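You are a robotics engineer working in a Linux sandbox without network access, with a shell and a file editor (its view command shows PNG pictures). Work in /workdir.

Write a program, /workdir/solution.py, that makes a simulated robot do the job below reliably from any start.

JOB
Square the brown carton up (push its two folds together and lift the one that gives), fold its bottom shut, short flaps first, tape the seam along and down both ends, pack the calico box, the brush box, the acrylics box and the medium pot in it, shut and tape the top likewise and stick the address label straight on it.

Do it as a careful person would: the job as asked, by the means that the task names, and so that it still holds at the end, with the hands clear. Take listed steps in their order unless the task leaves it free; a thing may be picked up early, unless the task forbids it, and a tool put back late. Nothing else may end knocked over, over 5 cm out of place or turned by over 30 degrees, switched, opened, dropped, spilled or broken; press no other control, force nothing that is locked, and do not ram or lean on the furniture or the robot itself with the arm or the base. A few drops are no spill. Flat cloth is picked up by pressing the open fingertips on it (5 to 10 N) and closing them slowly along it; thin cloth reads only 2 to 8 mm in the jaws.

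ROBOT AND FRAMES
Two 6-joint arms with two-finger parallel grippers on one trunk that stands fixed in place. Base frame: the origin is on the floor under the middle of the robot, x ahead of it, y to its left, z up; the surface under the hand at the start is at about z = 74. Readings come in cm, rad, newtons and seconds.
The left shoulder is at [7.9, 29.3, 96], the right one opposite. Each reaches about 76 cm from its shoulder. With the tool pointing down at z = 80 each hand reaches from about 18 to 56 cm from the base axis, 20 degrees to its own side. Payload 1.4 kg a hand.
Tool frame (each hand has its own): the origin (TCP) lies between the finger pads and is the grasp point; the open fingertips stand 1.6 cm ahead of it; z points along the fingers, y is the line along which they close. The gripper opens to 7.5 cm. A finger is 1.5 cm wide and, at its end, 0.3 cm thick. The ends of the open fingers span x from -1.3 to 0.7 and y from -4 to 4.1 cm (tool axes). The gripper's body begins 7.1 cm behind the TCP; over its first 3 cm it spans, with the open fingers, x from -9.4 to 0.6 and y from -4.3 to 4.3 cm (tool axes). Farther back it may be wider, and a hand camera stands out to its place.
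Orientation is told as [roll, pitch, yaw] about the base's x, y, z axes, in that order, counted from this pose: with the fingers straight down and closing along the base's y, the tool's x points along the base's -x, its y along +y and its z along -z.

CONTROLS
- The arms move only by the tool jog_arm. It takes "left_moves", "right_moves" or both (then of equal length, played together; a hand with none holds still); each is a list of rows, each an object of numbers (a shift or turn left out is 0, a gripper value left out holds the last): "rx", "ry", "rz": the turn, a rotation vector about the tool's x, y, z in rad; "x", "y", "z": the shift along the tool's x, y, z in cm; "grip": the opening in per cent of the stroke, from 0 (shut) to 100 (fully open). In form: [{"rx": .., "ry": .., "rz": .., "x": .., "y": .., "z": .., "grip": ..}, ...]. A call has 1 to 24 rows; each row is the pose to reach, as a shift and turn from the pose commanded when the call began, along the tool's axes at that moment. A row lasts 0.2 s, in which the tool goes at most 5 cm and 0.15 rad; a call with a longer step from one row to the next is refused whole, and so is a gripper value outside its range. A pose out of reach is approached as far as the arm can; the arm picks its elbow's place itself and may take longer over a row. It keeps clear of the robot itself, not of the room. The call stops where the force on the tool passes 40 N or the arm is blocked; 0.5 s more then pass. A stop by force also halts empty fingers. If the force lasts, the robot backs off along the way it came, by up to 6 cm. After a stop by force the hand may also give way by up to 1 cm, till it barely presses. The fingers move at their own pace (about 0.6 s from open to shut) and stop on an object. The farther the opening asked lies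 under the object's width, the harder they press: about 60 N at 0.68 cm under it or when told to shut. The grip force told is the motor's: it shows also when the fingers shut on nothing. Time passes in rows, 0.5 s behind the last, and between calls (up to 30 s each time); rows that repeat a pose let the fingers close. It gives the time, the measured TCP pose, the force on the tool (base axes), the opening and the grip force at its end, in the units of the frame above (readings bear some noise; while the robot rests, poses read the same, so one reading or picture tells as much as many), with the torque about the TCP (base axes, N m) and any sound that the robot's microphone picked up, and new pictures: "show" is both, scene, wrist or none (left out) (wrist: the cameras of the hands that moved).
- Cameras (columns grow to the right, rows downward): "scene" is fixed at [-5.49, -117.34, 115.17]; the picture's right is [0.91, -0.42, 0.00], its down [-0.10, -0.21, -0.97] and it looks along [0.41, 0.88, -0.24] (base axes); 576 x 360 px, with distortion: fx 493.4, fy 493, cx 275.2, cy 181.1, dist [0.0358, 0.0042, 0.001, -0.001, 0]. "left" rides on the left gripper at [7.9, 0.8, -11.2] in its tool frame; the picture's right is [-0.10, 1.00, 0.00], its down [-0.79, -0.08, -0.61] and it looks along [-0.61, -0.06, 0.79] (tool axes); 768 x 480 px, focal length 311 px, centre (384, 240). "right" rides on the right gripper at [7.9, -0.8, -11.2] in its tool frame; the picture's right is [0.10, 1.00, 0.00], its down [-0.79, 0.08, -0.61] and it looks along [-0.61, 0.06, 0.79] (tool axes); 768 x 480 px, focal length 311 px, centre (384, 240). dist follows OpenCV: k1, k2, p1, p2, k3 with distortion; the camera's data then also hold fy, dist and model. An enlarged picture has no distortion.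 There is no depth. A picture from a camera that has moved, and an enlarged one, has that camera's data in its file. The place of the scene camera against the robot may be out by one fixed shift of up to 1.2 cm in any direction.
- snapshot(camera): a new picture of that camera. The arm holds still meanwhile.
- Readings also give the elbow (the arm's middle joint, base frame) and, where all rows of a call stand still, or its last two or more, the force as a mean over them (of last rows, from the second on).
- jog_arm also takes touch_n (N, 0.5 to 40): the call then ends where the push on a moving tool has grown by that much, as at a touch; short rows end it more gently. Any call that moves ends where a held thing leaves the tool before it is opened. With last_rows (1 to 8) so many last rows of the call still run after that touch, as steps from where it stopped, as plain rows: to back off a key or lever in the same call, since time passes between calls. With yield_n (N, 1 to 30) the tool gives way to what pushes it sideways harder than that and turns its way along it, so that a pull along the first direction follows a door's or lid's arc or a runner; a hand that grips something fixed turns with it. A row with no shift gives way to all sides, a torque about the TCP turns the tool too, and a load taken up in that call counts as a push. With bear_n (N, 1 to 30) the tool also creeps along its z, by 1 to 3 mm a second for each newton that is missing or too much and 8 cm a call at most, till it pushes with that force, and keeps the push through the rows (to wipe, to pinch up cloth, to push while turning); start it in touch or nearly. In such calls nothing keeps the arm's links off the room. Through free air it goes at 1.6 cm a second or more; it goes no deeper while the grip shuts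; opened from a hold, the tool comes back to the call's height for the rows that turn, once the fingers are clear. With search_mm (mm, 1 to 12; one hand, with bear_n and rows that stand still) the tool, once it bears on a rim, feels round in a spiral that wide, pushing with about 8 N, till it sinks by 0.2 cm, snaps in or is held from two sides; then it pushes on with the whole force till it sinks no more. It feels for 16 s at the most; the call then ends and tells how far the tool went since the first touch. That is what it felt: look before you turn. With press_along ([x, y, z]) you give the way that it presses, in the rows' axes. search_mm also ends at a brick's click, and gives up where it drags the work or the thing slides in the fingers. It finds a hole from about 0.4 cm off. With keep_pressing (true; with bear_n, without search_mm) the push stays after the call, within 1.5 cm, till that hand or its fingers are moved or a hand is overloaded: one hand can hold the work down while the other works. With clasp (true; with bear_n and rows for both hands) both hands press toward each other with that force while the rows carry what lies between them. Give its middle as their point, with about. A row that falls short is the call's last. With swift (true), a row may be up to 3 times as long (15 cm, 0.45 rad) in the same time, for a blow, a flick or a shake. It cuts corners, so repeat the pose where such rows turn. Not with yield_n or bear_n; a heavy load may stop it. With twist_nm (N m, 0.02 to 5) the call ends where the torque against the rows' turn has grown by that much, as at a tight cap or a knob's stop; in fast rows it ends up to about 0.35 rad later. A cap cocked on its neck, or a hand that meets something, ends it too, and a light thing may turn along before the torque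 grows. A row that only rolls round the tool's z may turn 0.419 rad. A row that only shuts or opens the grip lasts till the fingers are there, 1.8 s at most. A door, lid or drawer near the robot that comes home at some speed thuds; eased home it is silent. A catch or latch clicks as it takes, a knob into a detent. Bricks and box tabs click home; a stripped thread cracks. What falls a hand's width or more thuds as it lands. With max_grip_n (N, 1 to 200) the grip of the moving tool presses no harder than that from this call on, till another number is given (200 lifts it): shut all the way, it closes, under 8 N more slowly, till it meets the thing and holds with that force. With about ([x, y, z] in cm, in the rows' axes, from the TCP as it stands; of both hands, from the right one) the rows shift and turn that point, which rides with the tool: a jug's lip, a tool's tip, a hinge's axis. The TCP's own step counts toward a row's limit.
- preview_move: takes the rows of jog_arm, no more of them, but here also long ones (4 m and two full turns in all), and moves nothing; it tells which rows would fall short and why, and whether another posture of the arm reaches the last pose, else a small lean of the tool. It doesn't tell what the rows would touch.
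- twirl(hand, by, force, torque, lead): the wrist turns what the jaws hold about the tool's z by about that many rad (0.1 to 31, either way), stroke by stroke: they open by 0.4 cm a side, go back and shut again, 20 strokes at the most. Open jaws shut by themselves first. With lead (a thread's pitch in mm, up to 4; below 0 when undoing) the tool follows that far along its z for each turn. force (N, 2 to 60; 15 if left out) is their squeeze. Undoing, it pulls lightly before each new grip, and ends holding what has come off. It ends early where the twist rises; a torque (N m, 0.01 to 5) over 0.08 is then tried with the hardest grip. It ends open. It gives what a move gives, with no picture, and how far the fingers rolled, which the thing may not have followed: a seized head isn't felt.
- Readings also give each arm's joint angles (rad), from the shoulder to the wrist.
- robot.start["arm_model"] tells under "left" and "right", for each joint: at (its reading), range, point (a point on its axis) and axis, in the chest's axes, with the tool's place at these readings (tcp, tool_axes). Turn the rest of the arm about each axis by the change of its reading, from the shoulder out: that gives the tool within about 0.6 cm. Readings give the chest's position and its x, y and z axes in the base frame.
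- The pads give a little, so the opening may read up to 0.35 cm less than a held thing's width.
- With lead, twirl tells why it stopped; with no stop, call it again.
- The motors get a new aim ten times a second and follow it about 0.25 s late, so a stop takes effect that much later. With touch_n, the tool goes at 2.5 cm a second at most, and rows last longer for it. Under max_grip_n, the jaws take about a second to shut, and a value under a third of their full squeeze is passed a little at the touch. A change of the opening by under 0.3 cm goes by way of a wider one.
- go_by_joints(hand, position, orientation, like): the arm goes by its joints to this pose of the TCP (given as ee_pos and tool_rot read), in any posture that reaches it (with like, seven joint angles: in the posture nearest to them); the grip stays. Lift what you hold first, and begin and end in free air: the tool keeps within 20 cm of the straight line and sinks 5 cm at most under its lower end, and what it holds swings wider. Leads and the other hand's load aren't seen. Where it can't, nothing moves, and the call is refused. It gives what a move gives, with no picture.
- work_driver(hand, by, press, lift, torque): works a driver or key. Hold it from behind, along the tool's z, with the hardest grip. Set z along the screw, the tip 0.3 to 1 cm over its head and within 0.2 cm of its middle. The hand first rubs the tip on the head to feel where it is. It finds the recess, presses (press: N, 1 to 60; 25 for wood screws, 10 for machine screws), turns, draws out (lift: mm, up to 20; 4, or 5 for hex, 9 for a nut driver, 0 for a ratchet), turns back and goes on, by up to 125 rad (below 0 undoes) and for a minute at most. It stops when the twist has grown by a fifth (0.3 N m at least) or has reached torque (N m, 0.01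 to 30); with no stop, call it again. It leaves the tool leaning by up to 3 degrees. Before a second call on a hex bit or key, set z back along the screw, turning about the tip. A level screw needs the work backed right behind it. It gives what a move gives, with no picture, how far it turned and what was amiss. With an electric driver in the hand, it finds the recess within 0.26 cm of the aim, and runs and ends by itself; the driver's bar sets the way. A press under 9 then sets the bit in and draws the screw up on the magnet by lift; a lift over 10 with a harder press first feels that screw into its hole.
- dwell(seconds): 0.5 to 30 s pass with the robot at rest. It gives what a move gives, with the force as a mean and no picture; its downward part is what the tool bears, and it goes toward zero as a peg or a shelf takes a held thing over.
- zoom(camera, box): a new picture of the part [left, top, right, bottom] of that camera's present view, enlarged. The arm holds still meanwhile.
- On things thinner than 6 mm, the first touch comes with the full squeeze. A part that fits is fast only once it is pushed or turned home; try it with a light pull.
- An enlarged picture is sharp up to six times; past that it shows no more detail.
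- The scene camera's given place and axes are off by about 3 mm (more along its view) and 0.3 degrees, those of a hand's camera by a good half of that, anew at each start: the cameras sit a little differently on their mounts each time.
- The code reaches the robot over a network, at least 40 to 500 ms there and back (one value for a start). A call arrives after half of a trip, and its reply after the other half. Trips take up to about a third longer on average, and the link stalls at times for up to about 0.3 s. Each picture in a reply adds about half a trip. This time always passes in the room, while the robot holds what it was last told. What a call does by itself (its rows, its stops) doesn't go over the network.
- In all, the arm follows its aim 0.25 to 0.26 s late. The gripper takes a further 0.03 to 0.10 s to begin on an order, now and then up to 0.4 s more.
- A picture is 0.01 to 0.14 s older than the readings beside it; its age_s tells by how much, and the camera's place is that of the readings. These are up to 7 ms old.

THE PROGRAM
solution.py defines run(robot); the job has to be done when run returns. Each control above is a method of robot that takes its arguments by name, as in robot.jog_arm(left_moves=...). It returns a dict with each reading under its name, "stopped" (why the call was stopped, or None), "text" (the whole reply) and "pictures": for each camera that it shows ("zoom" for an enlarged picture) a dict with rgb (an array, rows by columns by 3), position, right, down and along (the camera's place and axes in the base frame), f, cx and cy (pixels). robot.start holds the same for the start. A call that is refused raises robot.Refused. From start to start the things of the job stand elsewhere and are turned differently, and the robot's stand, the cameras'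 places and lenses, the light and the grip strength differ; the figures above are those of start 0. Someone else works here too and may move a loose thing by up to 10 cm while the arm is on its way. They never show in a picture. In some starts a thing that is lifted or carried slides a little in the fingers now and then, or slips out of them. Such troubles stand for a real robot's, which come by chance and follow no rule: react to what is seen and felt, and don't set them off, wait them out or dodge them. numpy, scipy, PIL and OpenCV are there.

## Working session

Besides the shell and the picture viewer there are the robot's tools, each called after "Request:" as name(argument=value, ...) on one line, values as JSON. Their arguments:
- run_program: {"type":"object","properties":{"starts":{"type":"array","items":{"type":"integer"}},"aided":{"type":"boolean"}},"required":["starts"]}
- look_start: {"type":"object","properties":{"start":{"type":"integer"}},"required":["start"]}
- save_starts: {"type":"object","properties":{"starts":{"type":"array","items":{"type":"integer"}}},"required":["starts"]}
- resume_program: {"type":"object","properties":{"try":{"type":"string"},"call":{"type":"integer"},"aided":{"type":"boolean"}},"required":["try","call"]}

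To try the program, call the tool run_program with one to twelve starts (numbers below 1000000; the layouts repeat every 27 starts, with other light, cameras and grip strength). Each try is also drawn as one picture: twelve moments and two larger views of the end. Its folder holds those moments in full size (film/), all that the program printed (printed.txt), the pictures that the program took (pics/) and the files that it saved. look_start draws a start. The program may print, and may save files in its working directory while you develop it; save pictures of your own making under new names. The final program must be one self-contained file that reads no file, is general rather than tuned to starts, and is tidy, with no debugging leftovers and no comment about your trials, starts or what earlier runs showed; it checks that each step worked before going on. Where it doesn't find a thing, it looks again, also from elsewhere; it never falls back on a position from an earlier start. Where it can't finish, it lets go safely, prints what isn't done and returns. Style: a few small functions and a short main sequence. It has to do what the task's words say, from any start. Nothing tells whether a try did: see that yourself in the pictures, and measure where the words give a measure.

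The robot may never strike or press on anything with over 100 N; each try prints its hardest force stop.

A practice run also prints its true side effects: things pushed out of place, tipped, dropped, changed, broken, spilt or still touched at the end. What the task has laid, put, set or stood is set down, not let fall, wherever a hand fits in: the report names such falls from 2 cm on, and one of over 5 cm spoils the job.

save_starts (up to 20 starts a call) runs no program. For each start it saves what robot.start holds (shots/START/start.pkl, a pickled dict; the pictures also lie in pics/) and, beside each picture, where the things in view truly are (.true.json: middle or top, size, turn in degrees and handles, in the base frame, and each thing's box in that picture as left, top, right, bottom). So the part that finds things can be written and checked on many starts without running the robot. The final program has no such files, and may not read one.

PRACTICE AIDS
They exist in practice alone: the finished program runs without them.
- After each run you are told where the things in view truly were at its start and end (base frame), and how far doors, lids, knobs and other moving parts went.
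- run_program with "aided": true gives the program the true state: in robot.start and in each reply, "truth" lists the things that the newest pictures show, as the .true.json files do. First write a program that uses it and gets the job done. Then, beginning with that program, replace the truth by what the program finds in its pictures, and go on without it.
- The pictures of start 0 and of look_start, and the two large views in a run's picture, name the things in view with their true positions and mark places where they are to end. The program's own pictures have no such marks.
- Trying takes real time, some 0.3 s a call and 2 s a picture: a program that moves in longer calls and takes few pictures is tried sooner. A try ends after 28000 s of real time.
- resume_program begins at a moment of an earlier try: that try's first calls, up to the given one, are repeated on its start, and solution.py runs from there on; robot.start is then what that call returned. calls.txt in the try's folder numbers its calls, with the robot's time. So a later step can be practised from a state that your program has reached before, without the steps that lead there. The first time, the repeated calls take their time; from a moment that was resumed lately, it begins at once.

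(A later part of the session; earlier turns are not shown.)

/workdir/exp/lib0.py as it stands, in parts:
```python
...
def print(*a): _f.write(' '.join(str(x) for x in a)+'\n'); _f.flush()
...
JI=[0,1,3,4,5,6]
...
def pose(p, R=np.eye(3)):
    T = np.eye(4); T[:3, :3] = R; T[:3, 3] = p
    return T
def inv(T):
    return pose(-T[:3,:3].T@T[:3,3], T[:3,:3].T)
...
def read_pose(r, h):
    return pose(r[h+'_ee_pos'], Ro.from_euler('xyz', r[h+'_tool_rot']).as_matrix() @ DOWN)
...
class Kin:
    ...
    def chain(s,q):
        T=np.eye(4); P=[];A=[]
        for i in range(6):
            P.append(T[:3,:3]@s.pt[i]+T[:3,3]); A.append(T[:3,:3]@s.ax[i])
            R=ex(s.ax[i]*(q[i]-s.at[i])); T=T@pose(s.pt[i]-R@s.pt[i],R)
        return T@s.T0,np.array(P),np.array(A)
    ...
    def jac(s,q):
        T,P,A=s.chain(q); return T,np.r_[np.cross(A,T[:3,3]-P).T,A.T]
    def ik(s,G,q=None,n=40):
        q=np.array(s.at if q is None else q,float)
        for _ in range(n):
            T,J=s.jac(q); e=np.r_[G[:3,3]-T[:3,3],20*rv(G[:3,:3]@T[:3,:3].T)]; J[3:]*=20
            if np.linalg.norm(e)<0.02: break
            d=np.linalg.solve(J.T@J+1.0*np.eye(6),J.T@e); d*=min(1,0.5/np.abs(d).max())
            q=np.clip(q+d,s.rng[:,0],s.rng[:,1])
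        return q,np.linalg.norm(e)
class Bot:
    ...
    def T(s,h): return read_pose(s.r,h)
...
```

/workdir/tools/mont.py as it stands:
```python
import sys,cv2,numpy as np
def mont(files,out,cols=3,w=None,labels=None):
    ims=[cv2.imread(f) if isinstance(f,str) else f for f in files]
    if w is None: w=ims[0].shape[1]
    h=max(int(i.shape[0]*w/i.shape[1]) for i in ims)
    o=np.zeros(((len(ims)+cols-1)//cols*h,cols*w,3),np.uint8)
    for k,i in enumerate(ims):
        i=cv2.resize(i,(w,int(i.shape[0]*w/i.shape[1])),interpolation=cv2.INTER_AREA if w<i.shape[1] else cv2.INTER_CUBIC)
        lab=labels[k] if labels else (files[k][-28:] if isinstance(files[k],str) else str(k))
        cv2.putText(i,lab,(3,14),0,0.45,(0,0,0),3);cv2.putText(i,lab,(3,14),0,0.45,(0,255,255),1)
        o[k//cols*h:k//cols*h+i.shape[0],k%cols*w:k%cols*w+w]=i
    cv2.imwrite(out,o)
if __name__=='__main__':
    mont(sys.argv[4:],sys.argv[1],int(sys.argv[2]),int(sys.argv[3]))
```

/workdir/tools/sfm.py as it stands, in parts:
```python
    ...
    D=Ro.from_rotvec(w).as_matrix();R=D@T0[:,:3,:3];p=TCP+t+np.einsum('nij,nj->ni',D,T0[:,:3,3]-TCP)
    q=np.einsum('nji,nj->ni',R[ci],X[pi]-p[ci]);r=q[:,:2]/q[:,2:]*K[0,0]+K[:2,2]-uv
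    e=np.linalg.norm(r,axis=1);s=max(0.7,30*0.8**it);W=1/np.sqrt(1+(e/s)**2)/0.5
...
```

```bash
cd /workdir; ls -la --time-style=full-iso runs/006*/{out.txt,solution.py} runs/007*/{out.txt,solution.py}; cat runs/006*/out.txt; tail -16 runs/007*/out.txt; python3 tools/mont.py tmp/a.png 3 576 runs/006*/pics/*zoom.png
```

```text
-rw-r--r-- 1 agent agent 4175 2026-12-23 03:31:25.531459860 +0000 runs/006_start0/out.txt
-rw-r--r-- 1 agent agent 6407 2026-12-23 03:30:42.014734362 +0000 runs/006_start0/solution.py
-rw-r--r-- 1 agent agent 4186 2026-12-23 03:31:28.555459725 +0000 runs/006_start1/out.txt
-rw-r--r-- 1 agent agent 6407 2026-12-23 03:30:43.820716342 +0000 runs/006_start1/solution.py
[ 0.  0. -0.  0.  0.  0.] [ 0.4 -0.2  0.3  2.1  0.6 -0.5] [ 0.4 -0.3  0.4  2.2  0.6 -0.4] [-0.9, -0.5, 0.7] 1.6
[ 8.  8. -8.  8.  8.  8.] [-0.2 -1.3  2.1 -2.3 -1.9 -1.7] [-0.4 -1.2  1.7 -2.  -1.8 -1.9] [-2.1, 0.2, -2.6] 2.6
[ 7.  7. -7.  7.  7.  7.] [ 0.5 -0.3  0.7 -0.2  0.1  0.3] [ 0.5 -0.2  0.4  0.1  0.1 -0. ] [0.8, -0.2, 0.2] 3.4
[ 6.  6. -6.  6.  6.  6.] [ 0.4  0.6 -0.2  0.6  0.9  0.7] [ 0.4  0.8 -0.5  1.   0.7  0.6] [0.6, 1.1, 0.7] 4.3
[ 5.  5. -5.  5.  5.  5.] [ 0.5  1.5 -0.9  0.8  1.   0.8] [ 0.5  1.4 -0.6  0.8  0.9  0.8] [2.5, 0.9, 0.8] 5.1
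[ 4.  4. -4.  4.  4.  4.] [ 0.3  1.7 -1.1  1.1  0.8  0.7] [ 0.4  1.7 -1.2  1.2  0.8  0.9] [2.9, 0.2, 0.5] 5.9
[ 3.  3. -3.  3.  3.  3.] [ 0.4  1.6 -1.1  0.9  0.8  0.7] [ 0.3  1.6 -1.1  1.1  0.6  0.7] [2.2, 0.5, 0.6] 6.8
[ 2.  2. -2.  2.  2.  2.] [ 0.3  1.5 -0.9  1.1  0.8  0.7] [ 0.4  1.5 -1.   1.   0.8  0.8] [1.9, -0.7, 0.9] 7.5
[ 1.  1. -1.  1.  1.  1.] [ 0.3  1.5 -0.9  1.2  0.9  0.8] [ 0.5  1.6 -1.3  1.3  0.9  0.8] [2.9, -0.2, 1.1] 8.3
[ 0.  0. -0.  0.  0.  0.] [ 0.4  1.4 -0.8  1.1  1.   0.6] [ 0.6  1.5 -1.1  1.1  1.1  1. ] [2.8, -0.8, 0.8] 9.1
[-1. -1.  1. -1. -1. -1.] [ 0.2  1.5 -0.9  1.   0.8  0.6] [ 0.5  1.5 -0.9  0.9  0.9  0.8] [2.0, 0.5, 0.9] 9.9
[-2. -2.  2. -2. -2. -2.] [ 0.5  1.3 -0.7  0.9  1.1  0.8] [ 0.5  1.6 -1.3  1.4  0.9  0.8] [3.1, 0.5, 1.1] 10.7
[-1. -1.  1. -1. -1. -1.] [-0.3  0.3  0.3 -0.3  0.  -0.2] [-0.2  0.6 -0.4  0.4 -0.2 -0.2] [0.2, 0.4, -0.2] 11.5
[ 0.  0. -0.  0.  0.  0.] [-0.5 -0.7  1.2 -1.  -0.8 -0.8] [-0.3 -0.3  0.5 -0.6 -0.6 -0.4] [0.2, -0.9, -0.8] 12.4
[ 1.  1. -1.  1.  1.  1.] [-0.5 -1.3  1.3 -1.  -1.1 -0.9] [-0.3 -0.9  0.9 -0.7 -0.6 -0.7] [-3.3, -0.1, -0.7] 13.2
[ 2.  2. -2.  2.  2.  2.] [-0.6 -1.3  1.5 -1.1 -1.2 -0.8] [-0.5 -1.1  1.3 -0.9 -0.9 -0.9] [-2.7, 0.3, -1.8] 13.9
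[ 3.  3. -3.  3.  3.  3.] [-0.4 -1.2  1.4 -1.  -1.  -0.7] [-0.3 -0.9  1.  -0.8 -0.8 -0.8] [-2.6, 0.3, -0.7] 14.7
[ 4.  4. -4.  4.  4.  4.] [-0.4 -1.4  1.6 -1.2 -0.9 -1. ] [-0.3 -0.9  0.9 -0.6 -0.7 -0.6] [-2.0, -0.7, -0.7] 15.5
[ 5.  5. -5.  5.  5.  5.] [-0.5 -1.2  1.2 -0.9 -1.1 -0.7] [-0.3 -1.2  1.5 -1.  -0.7 -0.6] [-2.6, -0.3, -1.2] 16.3
[ 6.  6. -6.  6.  6.  6.] [-0.5 -1.3  1.6 -1.2 -1.1 -0.9] [-0.2 -0.9  1.  -0.8 -0.7 -0.7] [-2.2, -0.7, -1.1] 17.1
[ 6.  6. -6.  6.  6.  6.] [-0.4 -1.3  1.6 -1.1 -0.8 -0.6] [-0.2 -0.9  1.  -0.6 -0.6 -0.5] [-2.2, 0.4, -0.8] 19.5
[-10. -10.  10. -10. -10. -10.] [ 0.4  0.9 -0.9  1.6  2.8  1.8] [ 0.6  0.9 -0.9  1.9  3.   2.2] [1.0, -0.7, 1.0] 20.7
[ 10.  10. -10.  10.  10.  10.] [-0.3 -1.5  2.2 -3.1 -2.  -2.1] [-0.3 -1.4  1.9 -3.  -1.7 -2. ] [-2.1, 0.0, -0.9] 22.1
[-10. -10.  10. -10. -10. -10.] [ 0.2  1.2 -0.9  1.3  2.1  1.3] [ 0.2  1.1 -1.   1.3  1.9  1.2] [2.4, -1.1, 0.6] 23.6
[ 10.  10. -10.  10.  10.  10.] [-0.3 -1.6  2.3 -3.  -2.  -2. ] [-0.2 -1.1  1.6 -2.6 -1.6 -2. ] [-3.1, -0.3, -1.8] 25.0
[-10. -10.  10. -10. -10. -10.] [ 0.5  1.3 -0.9  1.1  1.3  0.8] [ 0.5  1.3 -1.   1.1  1.   1. ] [3.1, 0.2, 1.1] 28.5
[ 10.  10. -10.  10.  10.  10.] [-0.4 -1.1  1.3 -1.2 -1.3 -1. ] [-0.4 -1.2  1.4 -1.3 -1.  -1. ] [-1.9, -0.7, -1.6] 31.9
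[ 0.  0. -0.  0.  0.  0.] [ 0.2 -2.2  2.8  0.5  0.9  0.7] [ 0.3 -2.   2.3  0.8  0.6  0.7] [-4.5, 0.6, -1.2] 35.8
[-8. -8.  8. -8. -8. -8.] [ 0.1  1.7 -0.6  0.9  1.1  0.7] [ 0.3  1.7 -1.3  1.1  1.2  0.8] [5.3, -0.5, 1.2] 37.5
[ 8.  8. -8.  8.  8.  8.] [-0.3 -2.   2.4 -2.2 -1.5 -1. ] [-0.3 -1.9  1.7 -1.8 -1.2 -1.1] [-5.1, -0.2, -1.8] 40.0
[-8. -8.  8. -8. -8. -8.] [0.2 1.8 0.7 1.3 1.4 1. ] [0.3 1.6 0.9 0.9 1.4 0.9] [1.4, 0.1, -0.1] 42.6
[ 8.  8. -8.  8.  8.  8.] [-0.2 -1.9  2.5 -1.5 -0.8 -0.8] [-0.1 -1.  -1.6 -0.1 -0.8 -0.8] [-4.0, -1.6, -0.9] 45.4
[ 0.  0. -0.  0.  0.  0.] [ 0.3  0.8 -0.8 -1.6  0.6  0.7] [ 0.5  0.9 -1.1 -1.6  0.8  0.5] [0.6, 0.6, 2.3] 50.2
[-8. -8.  8. -8. -8. -8.] [ 0.5  0.8 -0.9  1.3  1.4  1. ] [ 0.6  0.8 -1.   1.2  1.2  1. ] [2.3, 0.4, 1.1] 51.5
[ 8.  8. -8.  8.  8.  8.] [-0.6 -1.1  1.5 -1.7 -1.5 -1.3] [-0.2 -1.   1.6 -1.7 -1.1 -1.3] [-2.2, -0.5, -1.9] 53.3
[-8. -8.  8. -8. -8. -8.] [ 0.4  1.  -1.1  1.7  1.8  1.2] [ 0.7  0.6 -1.   1.6  1.8  1.4] [0.9, 0.1, 0.0] 55.1
[ 8.  8. -8.  8.  8.  8.] [-0.5 -1.   1.7 -2.  -1.4 -1.3] [-0.3 -1.   1.5 -1.6 -1.1 -1.2] [-1.9, -0.7, -1.9] 56.9
[ 0.  0. -0.  0.  0.  0.] [ 0.1 -0.4  0.9  2.6  0.7 -1.1] [ 0.4 -0.6 -0.1  1.8  0.9 -0.4] [-0.2, -0.3, -0.3] 2.2
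[ 8.  8. -8.  8.  8.  8.] [-0.1 -0.6  1.1 -1.5 -1.3 -1.1] [-0.1 -0.9  1.1 -1.5 -1.6 -1. ] [-3.1, -1.0, -1.2] 3.3
[ 7.  7. -7.  7.  7.  7.] [ 0.4  0.3 -0.2  0.   0.2  0.3] [ 0.5 -0.   0.   0.2 -0.   0.5] [-0.9, 0.1, -0.2] 4.2
[ 6.  6. -6.  6.  6.  6.] [ 0.3  1.2 -1.   1.   0.8  0.5] [ 0.4  1.  -0.8  1.   0.7  0.7] [0.5, 0.5, 0.0] 5.0
[ 5.  5. -5.  5.  5.  5.] [ 0.3  1.6 -1.   1.2  0.9  0.7] [ 0.4  1.3 -0.7  1.2  0.9  0.7] [1.2, 0.3, 1.2] 5.8
[ 4.  4. -4.  4.  4.  4.] [ 0.3  1.5 -1.   1.4  0.6  0.6] [ 0.5  1.3 -0.9  1.3  1.   0.8] [2.4, 0.1, 0.3] 6.6
[ 3.  3. -3.  3.  3.  3.] [ 0.4  1.4 -0.8  1.2  0.9  0.7] [ 0.4  1.4 -0.9  1.3  1.   0.9] [2.6, -0.2, 0.6] 7.5
[ 2.  2. -2.  2.  2.  2.] [ 0.4  1.3 -0.7  1.   0.9  0.6] [ 0.4  1.4 -1.   1.4  0.8  0.6] [2.7, -0.5, 1.2] 8.3
[ 1.  1. -1.  1.  1.  1.] [ 0.3  1.3 -0.7  0.9  0.8  0.7] [ 0.4  1.3 -0.9  1.3  0.9  0.7] [3.1, 0.4, 0.7] 9.2
[ 0.  0. -0.  0.  0.  0.] [ 0.4  1.6 -1.1  1.2  0.9  0.8] [ 0.3  1.3 -0.9  1.1  0.9  0.5] [2.9, 0.3, 0.9] 10.1
[-1. -1.  1. -1. -1. -1.] [ 0.2  1.4 -0.9  1.2  0.7  0.7] [ 0.3  1.2 -0.6  1.   0.9  0.6] [2.4, 0.4, 0.9] 10.9
[-2. -2.  2. -2. -2. -2.] [ 0.2  1.3 -0.7  1.1  0.8  0.6] [ 0.4  1.5 -1.3  1.5  0.9  0.5] [2.5, -1.0, 0.6] 11.7
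[-1. -1.  1. -1. -1. -1.] [-0.5  0.2  0.4 -0.3 -0.4 -0.6] [-0.4  0.3  0.2  0.1 -0.2 -0.7] [-0.2, 0.0, -0.6] 12.5
[ 0.  0. -0.  0.  0.  0.] [-0.4 -0.8  1.3 -1.2 -0.8 -0.8] [-0.4 -0.7  1.1 -0.7 -0.8 -0.7] [-1.2, -0.1, 0.1] 13.3
[ 1.  1. -1.  1.  1.  1.] [-0.5 -1.3  1.7 -1.4 -1.  -0.7] [-0.4 -0.9  1.1 -1.1 -1.  -1. ] [-2.2, -0.5, -0.6] 14.2
[ 2.  2. -2.  2.  2.  2.] [-0.3 -0.9  1.3 -1.2 -0.9 -1. ] [-0.4 -1.   1.4 -1.1 -0.9 -0.7] [-1.5, -0.9, -1.5] 15.0
[ 3.  3. -3.  3.  3.  3.] [-0.6 -1.1  1.4 -1.1 -1.1 -0.9] [-0.6 -1.   1.1 -1.1 -1.  -1. ] [-1.7, 0.0, -0.5] 15.8
[ 4.  4. -4.  4.  4.  4.] [-0.4 -1.2  1.4 -1.1 -0.9 -0.5] [-0.4 -0.9  1.  -0.9 -1.  -0.9] [-2.2, -0.3, 0.5] 16.8
[ 5.  5. -5.  5.  5.  5.] [-0.4 -1.2  1.4 -1.2 -1.1 -0.8] [-0.5 -1.1  1.2 -1.1 -1.2 -0.8] [-2.4, -0.4, -1.3] 17.6
[ 6.  6. -6.  6.  6.  6.] [-0.4 -1.3  1.5 -1.  -1.  -0.6] [-0.4 -1.1  1.3 -1.  -1.1 -0.9] [-2.3, -1.1, -1.5] 18.4
[ 6.  6. -6.  6.  6.  6.] [-0.3 -1.3  1.4 -0.9 -0.8 -0.4] [-0.4 -1.   1.1 -0.7 -0.9 -0.6] [-1.9, -1.0, -0.6] 20.8
[-10. -10.  10. -10. -10. -10.] [ 0.4  1.  -1.3  2.3  2.5  1.9] [ 0.5  1.1 -1.2  2.2  3.   2.1] [1.6, -0.9, 0.6] 22.1
[ 10.  10. -10.  10.  10.  10.] [ 0.1 -1.1  2.  -1.9 -1.  -0.7] [-0.2 -1.   1.5 -1.4 -1.3 -1.2] [-2.5, 0.5, -0.8] 23.7
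[-10. -10.  10. -10. -10. -10.] [ 0.4  1.8 -1.9  2.4  2.8  1.7] [ 0.3  0.8 -0.4  1.7  2.8  1.8] [2.9, -0.4, 1.8] 25.1
[ 10.  10. -10.  10.  10.  10.] [-0.3 -1.2  1.7 -3.  -2.  -2. ] [-0.4 -1.6  2.5 -3.4 -1.9 -2.2] [-1.8, -1.4, -0.8] 26.5
[-10. -10.  10. -10. -10. -10.] [ 0.4  1.2 -1.1  1.4  1.1  0.5] [ 0.4  1.2 -0.9  1.   1.3  0.5] [2.3, -0.2, 0.8] 30.1
[ 10.  10. -10.  10.  10.  10.] [-0.4 -1.2  1.6 -1.6 -1.  -1.2] [-0.4 -1.1  1.3 -1.5 -1.1 -1.1] [-2.9, -0.8, -1.0] 33.5
[ 0.  0. -0.  0.  0.  0.] [ 0.2 -1.3  0.9  1.7  0.6  0.6] [ 0.3 -2.   0.9  0.8  0.7  0.6] [-3.8, -0.2, 0.1] 37.7
[-8. -8.  8. -8. -8. -8.] [ 0.2  1.7 -0.8  1.1  1.2  1.1] [ 0.2  2.3 -2.   1.9  1.4  0.8] [3.2, -1.6, 1.6] 39.3
[ 8.  8. -8.  8.  8.  8.] [ 0.   0.  -0.1  0.1  0.  -0. ] [-0.  -0.1  0.1 -0.  -0.  -0. ] [2.0, 0.7, 0.4] 42.7
[-8. -8.  8. -8. -8. -8.] [-0.   2.2 -0.6  1.6  0.8  0.5] [0.2 1.8 2.8 0.7 1.1 0.4] [-0.4, 0.1, -1.3] 45.4
[ 8.  8. -8.  8.  8.  8.] [-0.1 -1.8  1.3 -1.4 -0.8 -0.7] [-0.1 -1.   1.1 -1.1 -1.  -0.7] [-1.8, -0.7, 0.5] 48.2
[ 0.  0. -0.  0.  0.  0.] [ 0.4  1.4 -1.6 -1.4  0.6  0.5] [ 0.3  1.7 -1.1 -1.5  0.7  0.5] [1.2, 0.2, 0.3] 53.1
[-8. -8.  8. -8. -8. -8.] [ 0.6  1.1 -1.5  2.   1.9  1.3] [ 0.7  1.  -0.9  2.   2.2  1.2] [0.7, 0.0, 0.6] 54.3
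[ 8.  8. -8.  8.  8.  8.] [-0.3 -0.9  1.4 -1.8 -1.3 -1.2] [-0.3 -0.4  1.5 -1.8 -1.2 -1.3] [-1.1, -0.9, -1.2] 56.1
[-8. -8.  8. -8. -8. -8.] [ 0.7  1.1 -1.2  1.5  1.4  1. ] [ 0.7  1.1 -1.1  1.9  1.9  0.7] [0.8, 1.0, 0.1] 58.0
[ 8.  8. -8.  8.  8.  8.] [-0.3 -0.8  1.4 -1.8 -1.3 -1.3] [-0.5 -0.4  1.5 -1.6 -1.4 -1.6] [-2.2, -0.6, -2.5] 59.9ls: cannot access 'runs/007*/out.txt': No such file or directory
ls: cannot access 'runs/007*/solution.py': No such file or directory
tail: cannot open 'runs/007*/out.txt' for reading: No such file or directory
```

View /workdir/tmp/a.png

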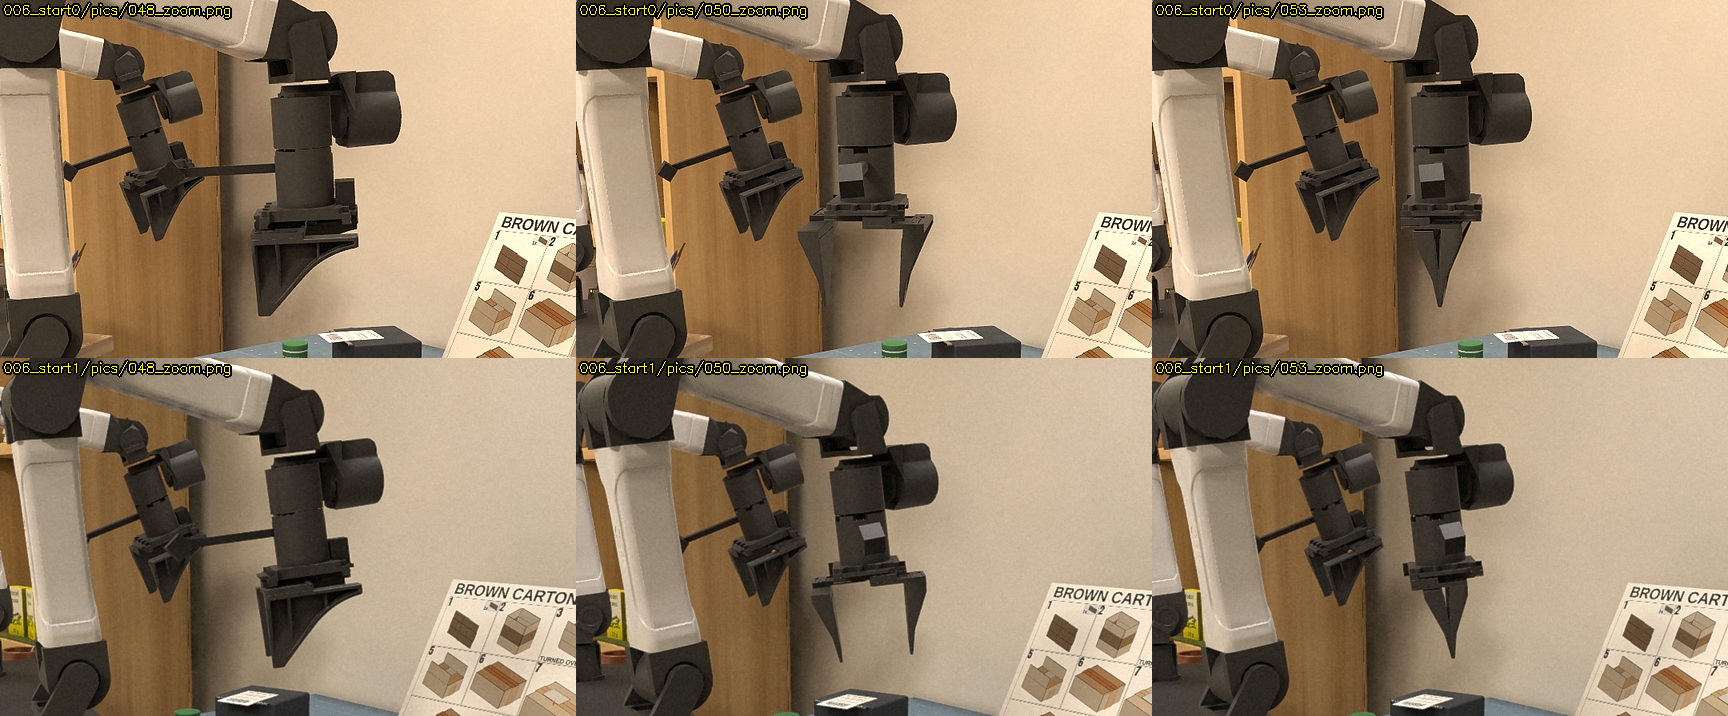

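```bash
cd /workdir; python3 - <<'E'
import pickle,numpy as np,sys,os
sys.path.insert(0,'/workdir/exp'); os.chdir('/workdir/tmp')
from lib0 import *
from builtins import print
os.chdir('/workdir')
log=pickle.load(open('runs/006_start1/log.pkl','rb'))
for d in log:
    if d['stopped']: print(d['stopped'])
keys=set(k for d in log for k in d); print([k for k in keys if 'left' not in k and 'right_' not in k])
log=pickle.load(open('runs/006_start0/log.pkl','rb'))+pickle.load(open('runs/005_start0/log.pkl','rb'))
st=pickle.load(open('shots/0/start.pkl','rb'))
for h in('left','right'):
    K=Kin(st,h);D=[];T=[]
    for d in log:
        if d['tag']!='jog': continue
        q=np.array(d[h+'_joint angles'])[JI];_,J=K.jac(q)
        T.append(J[:3].T@d[h+'_wrist_force']/100+J[3:].T@d[h+'_moment']);D.append(q-K.ik(d['cmd'][h],q)[0])
    D=np.array(D);T=np.array(T)
    print([np.polyfit(D[:,j],T[:,j],1).round(2) for j in range(6)],[np.corrcoef(D[:,j],T[:,j])[0,1].round(2) for j in range(6)])
for s in (0,1,5,19):
    st=pickle.load(open(f'shots/{s}/start.pkl','rb'));K=Kin(st,'right');T,P,A=K.chain(np.array([0,0,np.pi/2,0,np.pi/2,0]));print(T[:3].ravel(),P.ravel(),A.ravel() if s==0 else '')
    for h in('left','right'):
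        c=st['pictures'][h];print((inv(read_pose(st,h))@pose(c['position'],np.array([c['right'],c['down'],c['along']]).T))[:3].ravel(),c['f'],c['cx'],c['cy'])
E
```

```text
stopped in row 10 (right hand): the arm was blocked; the commanded pose is now the measured one
['text', 'chest axes', '1.91 times; it has an f, cx and cy of its own', 'stopped', "right joints allow a turn about the tool's z of", 'chest position', 'arm_model', 'state', 'cmd', 'time', 'stopped in row 10 (right hand)', 'pictures', 'tag', 'stops so far']
[array([-6.31, -0.03]), array([-14.64,   0.04]), array([37.41, -0.14]), array([-16.47,   0.04]), array([0.97, 0.01]), array([ 1.27, -0.  ])] [np.float64(-0.15), np.float64(-0.72), np.float64(0.92), np.float64(-0.73), np.float64(0.21), np.float64(0.42)]
[array([1.41, 0.04]), array([-15.03,   0.08]), array([33.27,  0.05]), array([-16.06,   0.11]), array([ 0.59, -0.01]), array([ 1.22, -0.  ])] [np.float64(0.04), np.float64(-0.8), np.float64(0.89), np.float64(-0.7), np.float64(0.13), np.float64(0.49)]
[  0.     0.     1.    56.53  -0.     1.    -0.   -29.99  -1.    -0.     0.   124.  ] [  6.   -29.99  91.91   8.   -29.99  96.     8.   -29.99 122.4   32.5  -29.99 128.4   39.9  -29.99 132.35  43.43 -29.99 128.4 ] [ 0.  0.  1.  0.  1.  0.  0.  1. -0.  0.  1. -0.  0. -0. -1.  1. -0.  0.]
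[ -0.1   -0.79  -0.61   7.88   1.    -0.08  -0.06   0.74   0.    -0.61   0.79 -11.16] 310.8 384.0 240.0
[  0.1   -0.79  -0.61   8.     1.     0.08   0.06  -0.75  -0.    -0.61   0.79 -11.2 ] 310.8 384.0 240.0
[ -0.    -0.     1.    56.52   0.     1.     0.   -30.01  -1.     0.    -0.   124.01] [  5.99 -30.01  91.92   7.99 -30.    96.01   7.99 -30.   122.41  32.49 -30.   128.41  39.88 -30.01 132.36  43.42 -30.   128.41] 
[ -0.1   -0.79  -0.61   7.87   1.    -0.08  -0.06   0.78  -0.    -0.61   0.79 -11.19] 310.8 384.0 240.0
[  0.1   -0.79  -0.61   7.89   1.     0.08   0.06  -0.68  -0.    -0.61   0.79 -11.22] 310.8 384.0 240.0
[ -0.     0.     1.    56.52   0.     1.    -0.   -29.98  -1.     0.    -0.   123.98] [  5.99 -29.98  91.89   7.99 -29.98  95.98   7.99 -29.98 122.38  32.49 -29.97 128.38  39.9  -29.98 132.33  43.42 -29.98 128.38] 
[ -0.1   -0.79  -0.61   7.88   1.    -0.08  -0.06   0.82  -0.    -0.61   0.79 -11.17] 310.8 384.0 240.0
[  0.1   -0.79  -0.61   7.9    1.     0.08   0.06  -0.83   0.    -0.61   0.79 -11.2 ] 310.8 384.0 240.0
[  0.     0.     1.    56.55  -0.     1.    -0.   -30.02  -1.    -0.     0.   123.99] [  6.02 -30.02  91.9    8.02 -30.02  95.99   8.02 -30.02 122.39  32.52 -30.01 128.38  39.91 -30.03 132.34  43.44 -30.02 128.39] 
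[ -0.1   -0.79  -0.61   7.89   1.    -0.08  -0.06   0.69  -0.    -0.61   0.79 -11.15] 310.8 384.0 240.0
[  0.1   -0.79  -0.61   7.95   1.     0.08   0.06  -0.69  -0.    -0.61   0.79 -11.19] 310.8 384.0 240.0
```

```bash
cd /workdir; mkdir -p src; cat > src/a_core.py <<'E'
import itertools

import cv2
import numpy as np
from scipy import sparse
from scipy.optimize import least_squares
from scipy.sparse.csgraph import connected_components
from scipy.spatial.transform import Rotation

HANDS = ('left', 'right')
TABLE = 74.0

# ---------------------------------------------------------------- geometry


def turn(axis, degrees):
    """The pose that turns about x, y or z."""
    i, j = {'x': (1, 2), 'y': (2, 0), 'z': (0, 1)}[axis]
    c, s = np.cos(np.radians(degrees)), np.sin(np.radians(degrees))
    T = np.eye(4)
    T[i, i], T[i, j], T[j, i], T[j, j] = c, -s, s, c
    return T


def shift(x=0.0, y=0.0, z=0.0):
    T = np.eye(4)
    T[:3, 3] = x, y, z
    return T


def pose(position, R):
    T = shift(*position)
    T[:3, :3] = R
    return T


def inv(T):
    return pose(-T[:3, :3].T @ T[:3, 3], T[:3, :3].T)


def apply(T, points):
    return np.asarray(points, float) @ T[:3, :3].T + T[:3, 3]


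def unit(v):
    return np.asarray(v, float) / np.linalg.norm(v, axis=-1, keepdims=True)


def rotvec(R):
    return Rotation.from_matrix(R[:3, :3]).as_rotvec()


def matrix(vector):
    return cv2.Rodrigues(np.asarray(vector, float))[0]


def blend(A, B, s):
    return pose(A[:3, 3] * (1 - s) + B[:3, 3] * s, matrix(s * rotvec(B @ inv(A))) @ A[:3, :3])


def gap(A, B):
    """Distance (cm) and angle (degrees) between two poses."""
    cosine = (np.trace(A[:3, :3].T @ B[:3, :3]) - 1) / 2
    return np.linalg.norm(A[:3, 3] - B[:3, 3]), np.degrees(np.arccos(np.clip(cosine, -1, 1)))


def wrap(degrees, period=360.0):
    return (degrees + period / 2) % period - period / 2


def heading(v):
    return np.degrees(np.arctan2(v[1], v[0]))


# ---------------------------------------------------------------- the arms

LIMITS = np.array([[-2.583, 3.019], [-1.536, 2.059], [0.30, 3.054],
                   [-1.536, 1.536], [0.035, 3.107], [-2.059, 2.059]])
FRICTION = np.radians([0.4, 1.25, 1.15, 1.05, 0.9, 0.75])   # how far each joint trails its aim
PLAY = np.radians([0.45, 0.25, 0.25, 0.4, 0.45, 1.15])      # how far each link trails its motor
DOWN = turn('y', 180)


class Unfinished(Exception):
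    """A step of the job could not be done."""


class Arm:
    """One arm's kinematics and what is known of its state."""

    def __init__(self, hand, start):
        self.hand, self.side = hand, 1 if hand == 'right' else -1
        self.base = np.array([6.0, -30.0 * self.side, 96.0])
        self.offset, self.lead, self.bias = np.zeros((3, 6))
        self.read(start)
        self.aim = self.motors.copy()
        self.goal = self.motors.copy()
        view = start['pictures'][hand]
        axes = Rotation.from_matrix(np.array([view['right'], view['down'], view['along']]).T)
        self.camera = inv(self.fk(self.motors)) @ pose(view['position'], axes.as_matrix())

    def read(self, reply):
        self.motors = np.delete(reply[self.hand + '_joint angles'], 2)
        self.width = reply[self.hand + '_gripper_width']
        self.force = np.array(reply[self.hand + '_wrist_force'])

    @property
    def joints(self):
        """The true joint angles: the motors', their zero errors and the gears' play."""
        return self.motors + self.offset + PLAY * np.tanh((self.motors - self.aim) / 0.01)

    @property
    def pose(self):
        return self.fk(self.joints)

    def chain(self, q):
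        """The tool's pose, and a point on and the direction of each joint's axis."""
        d, s = np.degrees(q), self.side
        links = [shift(*self.base) @ turn('z', s * d[0]), shift(2) @ turn('y', d[1]),
                 shift(z=26.4) @ turn('y', d[2]), shift(-6, 0, 24.5) @ turn('y', d[3]),
                 shift(z=7.4) @ turn('x', s * (d[4] - 90)), turn('z', s * d[5])]
        frames = np.array(list(itertools.accumulate(links, np.matmul)))
        axes = frames[range(6), :3, [2, 1, 1, 1, 0, 2]] * np.array([s, 1, 1, 1, s, s])[:, None]
        return frames[5] @ shift(4.4, 0, 16.63), frames[:, :3, 3], axes

    def fk(self, q):
        return self.chain(q)[0]

    def ik(self, T):
        """Joint angles for a pose, and the room (rad) left to the nearest limit."""
        wrist = apply(T, [-4.4, 0, -16.63]) - self.base
        yaw = np.arctan2(wrist[1], wrist[0])
        R = (turn('z', -np.degrees(yaw)) @ T)[:3, :3]
        pitch = np.arctan2(R[0, 2], R[2, 2]) % (2 * np.pi)
        bend = -np.arcsin(np.clip(R[1, 2], -1, 1))
        roll = np.arctan2(R[1, 0], R[1, 1])
        r = np.hypot(*wrist[:2]) - 2 - 7.4 * np.sin(pitch)
        z = wrist[2] - 7.4 * np.cos(pitch)
        upper, fore, crook = 26.4, np.hypot(24.5, 6), np.arctan2(6, 24.5)
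        cosine = (r * r + z * z - upper ** 2 - fore ** 2) / (2 * upper * fore)
        elbow = np.arccos(np.clip(cosine, -1, 1))
        lift = np.arctan2(r, z) - np.arctan2(fore * np.sin(elbow), upper + fore * np.cos(elbow))
        q = np.array([self.side * yaw, lift, elbow + crook, pitch - lift - elbow - crook,
                      np.pi / 2 + self.side * bend, self.side * roll])
        motors = q - self.offset
        room = min(np.min(motors - LIMITS[:, 0]), np.min(LIMITS[:, 1] - motors))
        return q, room - 3 * max(cosine - 1, 0)

    def aim_for(self, q):
        """The motors' aim that takes the joints on to q against their friction."""
        most = FRICTION + PLAY
        self.lead = np.clip(self.lead + 4 * (q - self.goal), -most, most)
        self.goal = q
        return np.clip(q - self.offset + self.lead + self.bias, LIMITS[:, 0] + 0.01, LIMITS[:, 1] - 0.01)


class Rig:
    """Moves the hands along paths of true poses and takes pictures."""

    def __init__(self, robot):
        self.robot = robot
        self.arms = {hand: Arm(hand, robot.start) for hand in HANDS}
        self.left, self.right = self.arms['left'], self.arms['right']
        self.reply = robot.start

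    def play(self, aims, grips=None, **options):
        """Send rows of motor aims; tells why the robot stopped, or None."""
        grips = grips or {}
        aims = self.subdivide(aims)
        for first in range(0, max(map(len, aims.values())), 24):
            moves = {}
            for hand, rows in aims.items():
                arm = self.arms[hand]
                steps = [inv(arm.fk(arm.aim)) @ arm.fk(q) for q in rows[first:first + 24]]
                grip = {'grip': float(np.clip(grips[hand] / 0.075, 0, 100))} if hand in grips else {}
                moves[hand + '_moves'] = [
                    dict(zip(('x', 'y', 'z', 'rx', 'ry', 'rz'), map(float, np.r_[D[:3, 3], rotvec(D)])), **grip)
                    for D in steps]
            self.reply = self.robot.jog_arm(**moves, **options)
            for arm in self.arms.values():
                arm.read(self.reply)
            for hand, rows in aims.items():
                arm = self.arms[hand]
                arm.aim = rows[first:first + 24][-1]
                if self.reply['stopped']:
                    arm.aim, arm.lead, arm.bias = arm.motors.copy(), np.zeros(6), np.zeros(6)
                    arm.goal = arm.joints
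            if self.reply['stopped']:
                return self.reply['stopped']
        return None

    def subdivide(self, aims):
        """Split rows that are longer than the controller allows."""
        rows = {hand: [self.arms[hand].aim] for hand in aims}
        for step in zip(*aims.values()):
            step = dict(zip(aims, step))
            last = {hand: rows[hand][-1] for hand in aims}
            gaps = [gap(self.arms[h].fk(last[h]), self.arms[h].fk(step[h])) for h in aims]
            n = int(np.max(np.array(gaps) / [4.6, 7.9])) + 1
            for hand in aims:
                rows[hand] += list(np.linspace(last[hand], step[hand], n + 1)[1:])
        return {hand: r[1:] for hand, r in rows.items()}

    def run_joints(self, paths, grips=None, hold=1, **options):
        aims = {hand: [self.arms[hand].aim_for(q) for q in path] for hand, path in paths.items()}
        return self.play({hand: a + a[-1:] * hold for hand, a in aims.items()}, grips, **options)

    def move(self, left=None, right=None, speed=15.0, **options):
        """Straight moves through a pose or a list of poses; two lists run in step."""
        ways = {hand: [self.arms[hand].fk(self.arms[hand].goal)] + (way if isinstance(way, list) else [way])
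                for hand, way in zip(HANDS, (left, right)) if way is not None}
        paths = {hand: [] for hand in ways}
        for k in range(1, max(map(len, ways.values()))):
            gaps = np.array([gap(way[k - 1], way[k]) for way in ways.values()])
            n = int(np.max(gaps / [0.2 * speed, min(7.0, 0.8 * speed)])) + 1
            for hand, way in ways.items():
                for i in range(n):
                    q, room = self.arms[hand].ik(blend(way[k - 1], way[k], (i + 1) / n))
                    if room < -0.12:
                        raise Unfinished(f'the {hand} hand cannot reach {way[k][:3, 3].round()}')
                    paths[hand].append(q)
        return self.run_joints(paths, **options)

    def swing(self, left=None, right=None, **options):
        """Moves by the joints to poses or joint angles."""
        ends = {hand: self.arms[hand].ik(end)[0] if np.ndim(end) == 2 else np.array(end, float)
                for hand, end in zip(HANDS, (left, right)) if end is not None}
        n = int(max(np.abs(q - self.arms[hand].goal).max() for hand, q in ends.items()) / 0.35) + 1
        return self.run_joints({hand: list(np.linspace(self.arms[hand].goal, q, n + 1)[1:])
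                                for hand, q in ends.items()}, **options)

    def settle(self, *hands, within=0.2, tries=3):
        """Correct what friction and load leave between the hands and their goals."""
        for _ in range(tries):
            aims = {}
            for hand in hands:
                arm = self.arms[hand]
                distance, angle = gap(arm.pose, arm.fk(arm.goal))
                if distance > within or angle > 6 * within:
                    miss = arm.goal - arm.joints
                    miss[np.abs(miss) < 0.002] = 0
                    arm.lead = np.where(miss == 0, arm.lead, np.sign(miss) * (FRICTION + PLAY))
                    arm.bias = arm.bias + 0.8 * miss
                    aims[hand] = [arm.aim_for(arm.goal)] * 2
            if not aims:
                return
            self.play(aims)

    def grip(self, force=200, **widths):
        return self.play({hand: [self.arms[hand].aim] * 2 for hand in widths}, widths, max_grip_n=force)

    def look(self, camera):
        picture = self.robot.snapshot(camera=camera)['pictures'][camera]
        return View(picture, self.arms.get(camera))
E
cat > src/b_calib.py <<'E'


# ---------------------------------------------------------------- pictures and calibration

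class View:
    """A picture with the place of its camera."""

    def __init__(self, picture, arm=None):
        self.rgb, self.arm = picture['rgb'], arm
        self.K = np.array([[picture['f'], 0, picture['cx'] - 0.5],
                           [0, picture.get('fy', picture['f']), picture['cy'] - 0.5], [0, 0, 1]])
        self.free = np.full(self.rgb.shape[:2], 255, np.uint8)
        if arm is None:
            self.T = pose(picture['position'], np.array([picture['right'], picture['down'], picture['along']]).T)
            if 'dist' in picture:
                self.rgb = cv2.undistort(self.rgb, self.K, np.array(picture['dist'], float))
        else:
            self.motors = arm.joints - arm.offset
            self.T = arm.pose @ arm.camera
            self.mask_gripper(arm)

    def mask_gripper(self, arm):
        half = arm.width / 2
        finger = np.array([[x, half + y, z] for xs, ys, z in (((-1.5, 0.9), (-0.3, 0.7), 2.0),
                                                            ((-9.4, 1.0), (-0.3, 2.2), -6.5))
                           for x in xs for y in ys])
        body = [[x, y, z] for x in (-9.4, 1.0) for y in (-max(half + 2.2, 4.4), max(half + 2.2, 4.4))
                for z in (-5.5, -12)]
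        for part in (finger, finger * [1, -1, 1], body):
            hull = cv2.convexHull(self.project(apply(arm.pose, part)).astype(np.int32))
            cv2.fillConvexPoly(self.free, hull, 0)

    def project(self, points):
        p = apply(inv(self.T), points) @ self.K.T
        return p[..., :2] / np.maximum(p[..., 2:], 0.5)

    def rays(self, pixels):
        pixels = np.asarray(pixels, float)
        ones = np.ones(pixels.shape[:-1] + (1,))
        return np.concatenate([pixels, ones], -1) @ np.linalg.inv(self.K).T @ self.T[:3, :3].T

    def on_level(self, pixels, z):
        rays = self.rays(pixels)
        return self.T[:3, 3] + rays * (z - self.T[2, 3]) / np.minimum(rays[..., 2:], -1e-3)

    def flatten(self, frame, size, scale):
        """The picture as it lies in a frame's xy plane (columns x, rows y), and where it is valid."""
        H = self.K @ (inv(self.T) @ frame)[:3, [0, 1, 3]] / [scale, scale, 1]
        shape = int(size[0] * scale), int(size[1] * scale)
        flat = cv2.warpPerspective(self.rgb, H, shape, flags=cv2.WARP_INVERSE_MAP | cv2.INTER_LINEAR)
        valid = cv2.warpPerspective(self.free, H, shape, flags=cv2.WARP_INVERSE_MAP | cv2.INTER_NEAREST)
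        rows, columns = np.ogrid[:shape[1], :shape[0]]
        valid[H[2, 0] * columns + H[2, 1] * rows + H[2, 2] < 1] = 0
        return flat, valid


def landmarks(view):
    """SIFT features of a picture, found in its view from above."""
    frame, scale = shift(10, -70, TABLE + 1.5), 8.0
    flat, valid = view.flatten(frame, (80, 115), scale)
    keys, codes = cv2.SIFT_create(1200, contrastThreshold=0.015).detectAndCompute(
        flat[:, :, 1], cv2.erode(valid, np.ones((9, 9))))
    keep = [i for i, key in enumerate(keys) if key.size < 13]
    places = apply(frame, np.reshape([(*keys[i].pt, 0) for i in keep], (-1, 3)) / scale)
    return dict(places=places, pixels=view.project(places), codes=codes[keep] if keep else np.zeros((0, 128)),
                angles=np.array([keys[i].angle for i in keep]))


def match(a, b, K):
    """Index pairs of the features that two pictures share."""
    none = np.zeros((0, 2), int)
    if min(len(a['codes']), len(b['codes'])) < 15:
        return none
    d = (a['codes'] ** 2).sum(1)[:, None] + (b['codes'] ** 2).sum(1) - 2 * a['codes'] @ b['codes'].T
    d[np.abs(wrap(a['angles'][:, None] - b['angles'])) > 30] = 1e9
    for axis in (0, 1):
        d[np.abs(a['places'][:, axis, None] - b['places'][:, axis]) > 14] = 1e9
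    i, j = np.arange(len(d)), d.argmin(1)
    good = (d[i, j] < 0.6 * np.partition(d, 1, axis=1)[:, 1]) & (d[i, j] < 260 ** 2) & (d.argmin(0)[j] == i)
    i, j = i[good], j[good]
    if len(i) < 12:
        return none
    fits = cv2.findEssentialMat(a['pixels'][i], b['pixels'][j], K, cv2.RANSAC, 0.999, 1.0)[1]
    return none if fits is None or np.count_nonzero(fits) < 10 else np.c_[i, j][fits.ravel() > 0]


def tracks(views):
    """Features seen in three pictures or more: rough places, and (picture, feature, pixel) sightings."""
    marks = [landmarks(view) for view in views]
    first = np.cumsum([0] + [len(m['pixels']) for m in marks])
    links = np.concatenate([match(marks[a], marks[b], views[a].K) + first[[a, b]]
                            for a, b in itertools.combinations(range(len(views)), 2)])
    graph = sparse.coo_matrix((np.ones(len(links)), links.T), shape=(first[-1],) * 2)
    label = connected_components(graph, directed=False)[1]
    owner = np.repeat(np.arange(len(views)), np.diff(first))
    pixels, places = (np.concatenate([m[key] for m in marks]) for key in ('pixels', 'places'))
    groups = [np.flatnonzero(label == k) for k in np.flatnonzero(np.bincount(label) >= 3)]
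    groups = [g for g in groups if len(set(owner[g])) == len(g)]
    if len(groups) < 30:
        raise Unfinished('the cameras show too little to calibrate the arms')
    seen = np.concatenate(groups)
    feature = np.repeat(np.arange(len(groups)), [len(g) for g in groups])
    return np.array([places[g].mean(0) for g in groups]), owner[seen], feature, pixels[seen]


def calibrate(rig, views):
    """Bundle adjustment for the joints' zero errors; it also corrects the pictures' places."""
    X, picture, feature, pixels = tracks(views)
    n, K = len(views), views[0].K
    same_arm = np.array([[a.arm is b.arm for b in views] for a in views], float)
    zero, scatter = np.radians([1.0, 1.0, 1.0, 3.0, 3.0, 4.0]), np.radians([0.2, 0.2, 0.2, 0.3, 0.3, 0.6])
    prior = np.linalg.inv(np.kron(same_arm, np.diag(zero ** 2)) + np.kron(np.eye(n), np.diag(scatter ** 2)))
    errors = np.zeros((n, 6))
    for step in range(30):
        chains = [v.arm.chain(v.motors + e) for v, e in zip(views, errors)]
        for view, chain in zip(views, chains):
            view.T = chain[0] @ view.arm.camera
        T = np.array([v.T for v in views])[picture]
        points, axes = (np.array([c[k] for c in chains])[picture] for k in (1, 2))
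        p = np.einsum('nji,nj->ni', T[:, :3, :3], X[feature] - T[:, :3, 3])
        miss = p[:, :2] / p[:, 2:] * K[0, 0] + K[:2, 2] - pixels
        size = np.linalg.norm(miss, axis=1)
        weight = 1.5 / np.sqrt(1 + (size / max(0.7, 40 * 0.75 ** step)) ** 2)
        lens = np.concatenate([np.broadcast_to(np.eye(2), (len(p), 2, 2)), -p[:, :2, None] / p[:, 2:, None]], 2)
        JX = lens * (K[0, 0] * weight / p[:, 2])[:, None, None] @ T[:, :3, :3].transpose(0, 2, 1)
        Jq = -JX @ np.cross(axes, X[feature][:, None] - points).transpose(0, 2, 1)
        change, moved = schur_step(Jq, JX, miss * weight[:, None], picture, feature, prior, errors)
        errors, X = errors + change, X + np.clip(moved, -4, 4)
    for arm in rig.arms.values():
        arm.offset = np.mean([e for v, e in zip(views, errors) if v.arm is arm], axis=0)
        arm.goal = arm.aim - arm.lead - arm.bias + arm.offset
    return errors, X, np.bincount(picture[size < 1.5], minlength=n)


def schur_step(Jq, JX, miss, picture, feature, prior, errors):
    """One Gauss-Newton step for the joint errors and the features' places."""
    n, m = len(errors), feature.max() + 1
    U, V, W = np.zeros((n, 6, n, 6)), np.tile(np.eye(3) * 1e-3, (m, 1, 1)), np.zeros((m, n, 6, 3))
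    gq, gX = np.zeros((n, 6)), np.zeros((m, 3))
    np.add.at(U, (picture, slice(None), picture), Jq.transpose(0, 2, 1) @ Jq)
    np.add.at(V, feature, JX.transpose(0, 2, 1) @ JX)
    np.add.at(W, (feature, picture), Jq.transpose(0, 2, 1) @ JX)
    np.add.at(gq, picture, np.einsum('nij,ni->nj', Jq, miss))
    np.add.at(gX, feature, np.einsum('nij,ni->nj', JX, miss))
    W, V = W.reshape(m, 6 * n, 3), np.linalg.inv(V)
    WV = W @ V
    S = U.reshape(6 * n, 6 * n) + prior - np.tensordot(WV, W, ([0, 2], [0, 2]))
    change = -np.linalg.solve(S, gq.ravel() + prior @ errors.ravel() - np.einsum('mij,mj->i', WV, gX))
    return change.reshape(n, 6), -np.einsum('mij,mj->mi', V, gX + change @ W)
E
cat > tools/pick_views.py <<'E'
exec(open('/workdir/src/a_core.py').read()); exec(open('/workdir/src/b_calib.py').read())
import pickle
np.set_printoptions(precision=2,suppress=True,linewidth=200)
st=pickle.load(open('/workdir/shots/0/start.pkl','rb'))
rng=np.random.default_rng(0)
X=np.r_[np.c_[rng.uniform(30,50,25),rng.uniform(-2,22,25),np.full(25,77)],np.c_[rng.uniform(35,65,15),rng.uniform(-55,0,15),np.full(15,74)]]
for h in HANDS:
    a=Arm(h,st); print(a.fk(a.motors)[:3,3],st[h+'_ee_pos'],a.ik(a.fk(a.motors))[0]-a.motors)
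    v=View(st['pictures'][h],a); cv2.imwrite(f'/workdir/tmp/m_{h}.png',(v.rgb[:,:,::-1]*np.where(v.free[...,None]>0,1,[1.5,1,1])).clip(0,255))
    C=[]
    while len(C)<400:
        p=[rng.uniform(24,44),rng.uniform(9,26) if h=='left' else rng.uniform(-30,-9),rng.uniform(93,106)]
        T=shift(*p)@turn('z',rng.uniform(-120,120))@turn('y',rng.uniform(-50,25))@turn('x',rng.uniform(-45,45))@DOWN
        q,room=a.ik(T)
        if room<0.08: continue
        v.T=T@a.camera
        if abs(v.T[1,3])<7 or abs(apply(T,[-4.4,0,-16])[1])<13: continue
        uv=v.project(X).astype(int);ok=(uv>5).all(1)&(uv<[763,475]).all(1);ok[ok]=v.free[uv[ok,1],uv[ok,0]]>0
        if ok[:25].sum()<22 or ok.sum()<(27 if h=='left' else 32): continue
        C.append((q,p,ok))
    def jac(q,ok):
        def f(x):
            v.T=a.fk(q+x[:6])@a.camera; Y=(X-[45,0,74])*(1+x[12]); return v.project(Y@matrix(x[6:9]).T+[45,0,74]+x[9:12])[ok].ravel()
        J=np.array([(f(np.eye(13)[i]*1e-4)-f(np.zeros(13)))/1e-4 for i in range(13)]).T
        S=np.eye(len(J))*0.3**2+J[:,:6]@np.diag(np.radians([.2,.2,.2,.3,.3,.6])**2)@J[:,:6].T
        return J.T@np.linalg.solve(S,J)
    I=[jac(q,ok) for q,p,ok in C]
    P=np.diag(np.r_[1/np.radians([1,1,1,3,3,4])**2,np.ones(7)*1e-6]);P[6,6]=P[7,7]=1/0.005**2;P[11,11]=1/0.15**2
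    def score(ix):
        c=np.linalg.inv(P+sum(I[i] for i in ix)); return np.trace(c[:6,:6]*np.outer([2,2,1.5,1,1,.5],[2,2,1.5,1,1,.5]))
    ix=list(range(5))
    for _ in range(3):
        for k in range(5): ix[k]=min(range(len(C)),key=lambda i:score(ix[:k]+[i]+ix[k+1:])+1e3*(i in ix[:k]+ix[k+1:]))
    print(np.degrees(np.sqrt(np.diag(np.linalg.inv(P+sum(I[i] for i in ix)))[:6])))
    for i in sorted(ix,key=lambda i:C[i][0][5]): print(list(C[i][0].round(2).tolist()),np.array(C[i][1]),C[i][2].sum())
E
python3 tools/pick_views.py; python3 tools/mont.py tmp/a.png 2 500 tmp/m_left.png tmp/m_right.png
```

```text
[35.58 17.45 95.56] [35.58, 17.49, 95.53] [ 0. -0.  0.  0.  0.  0.]
[1.   0.17 0.25 0.3  0.2  0.31]
[0.73, -0.83, 2.23, 1.19, 1.88, -1.39] [ 24.4   25.9  104.91] 32
[1.14, -0.61, 2.65, 0.7, 2.29, -0.9] [24.93 21.14 94.59] 29
[-0.25, -0.14, 2.22, 1.11, 0.69, -0.81] [26.67 24.05 95.24] 39
[0.45, 0.3, 1.18, 1.44, 1.7, -0.78] [ 40.48  19.38 105.67] 29
[-0.29, 0.03, 2.27, 0.92, 0.78, 0.45] [28.8  23.18 93.23] 33
[ 33.85 -20.13  95.41] [33.87, -20.13, 95.43] [ 0. -0.  0.  0.  0.  0.]
[1.   0.18 0.28 0.33 0.21 0.3 ]
[-0.09, -1.06, 2.55, 1.01, 1.18, -1.67] [ 24.16 -29.47  97.82] 34
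[-0.35, -0.1, 2.27, 1.23, 0.59, -1.22] [ 25.14 -24.64  94.29] 33
[-0.27, 0.26, 1.86, 1.34, 1.0, -0.25] [ 29.29 -28.14  94.21] 32
[0.94, -0.56, 2.48, 0.68, 2.34, 0.11] [ 26.44 -21.    96.37] 34
[0.4, 0.45, 1.16, 1.39, 1.44, 0.19] [ 39.12 -12.8  100.45] 35[ WARN:0@0.347] global loadsave.cpp:1063 imwrite_ Unsupported depth image for selected encoder is fallbacked to CV_8U.
```

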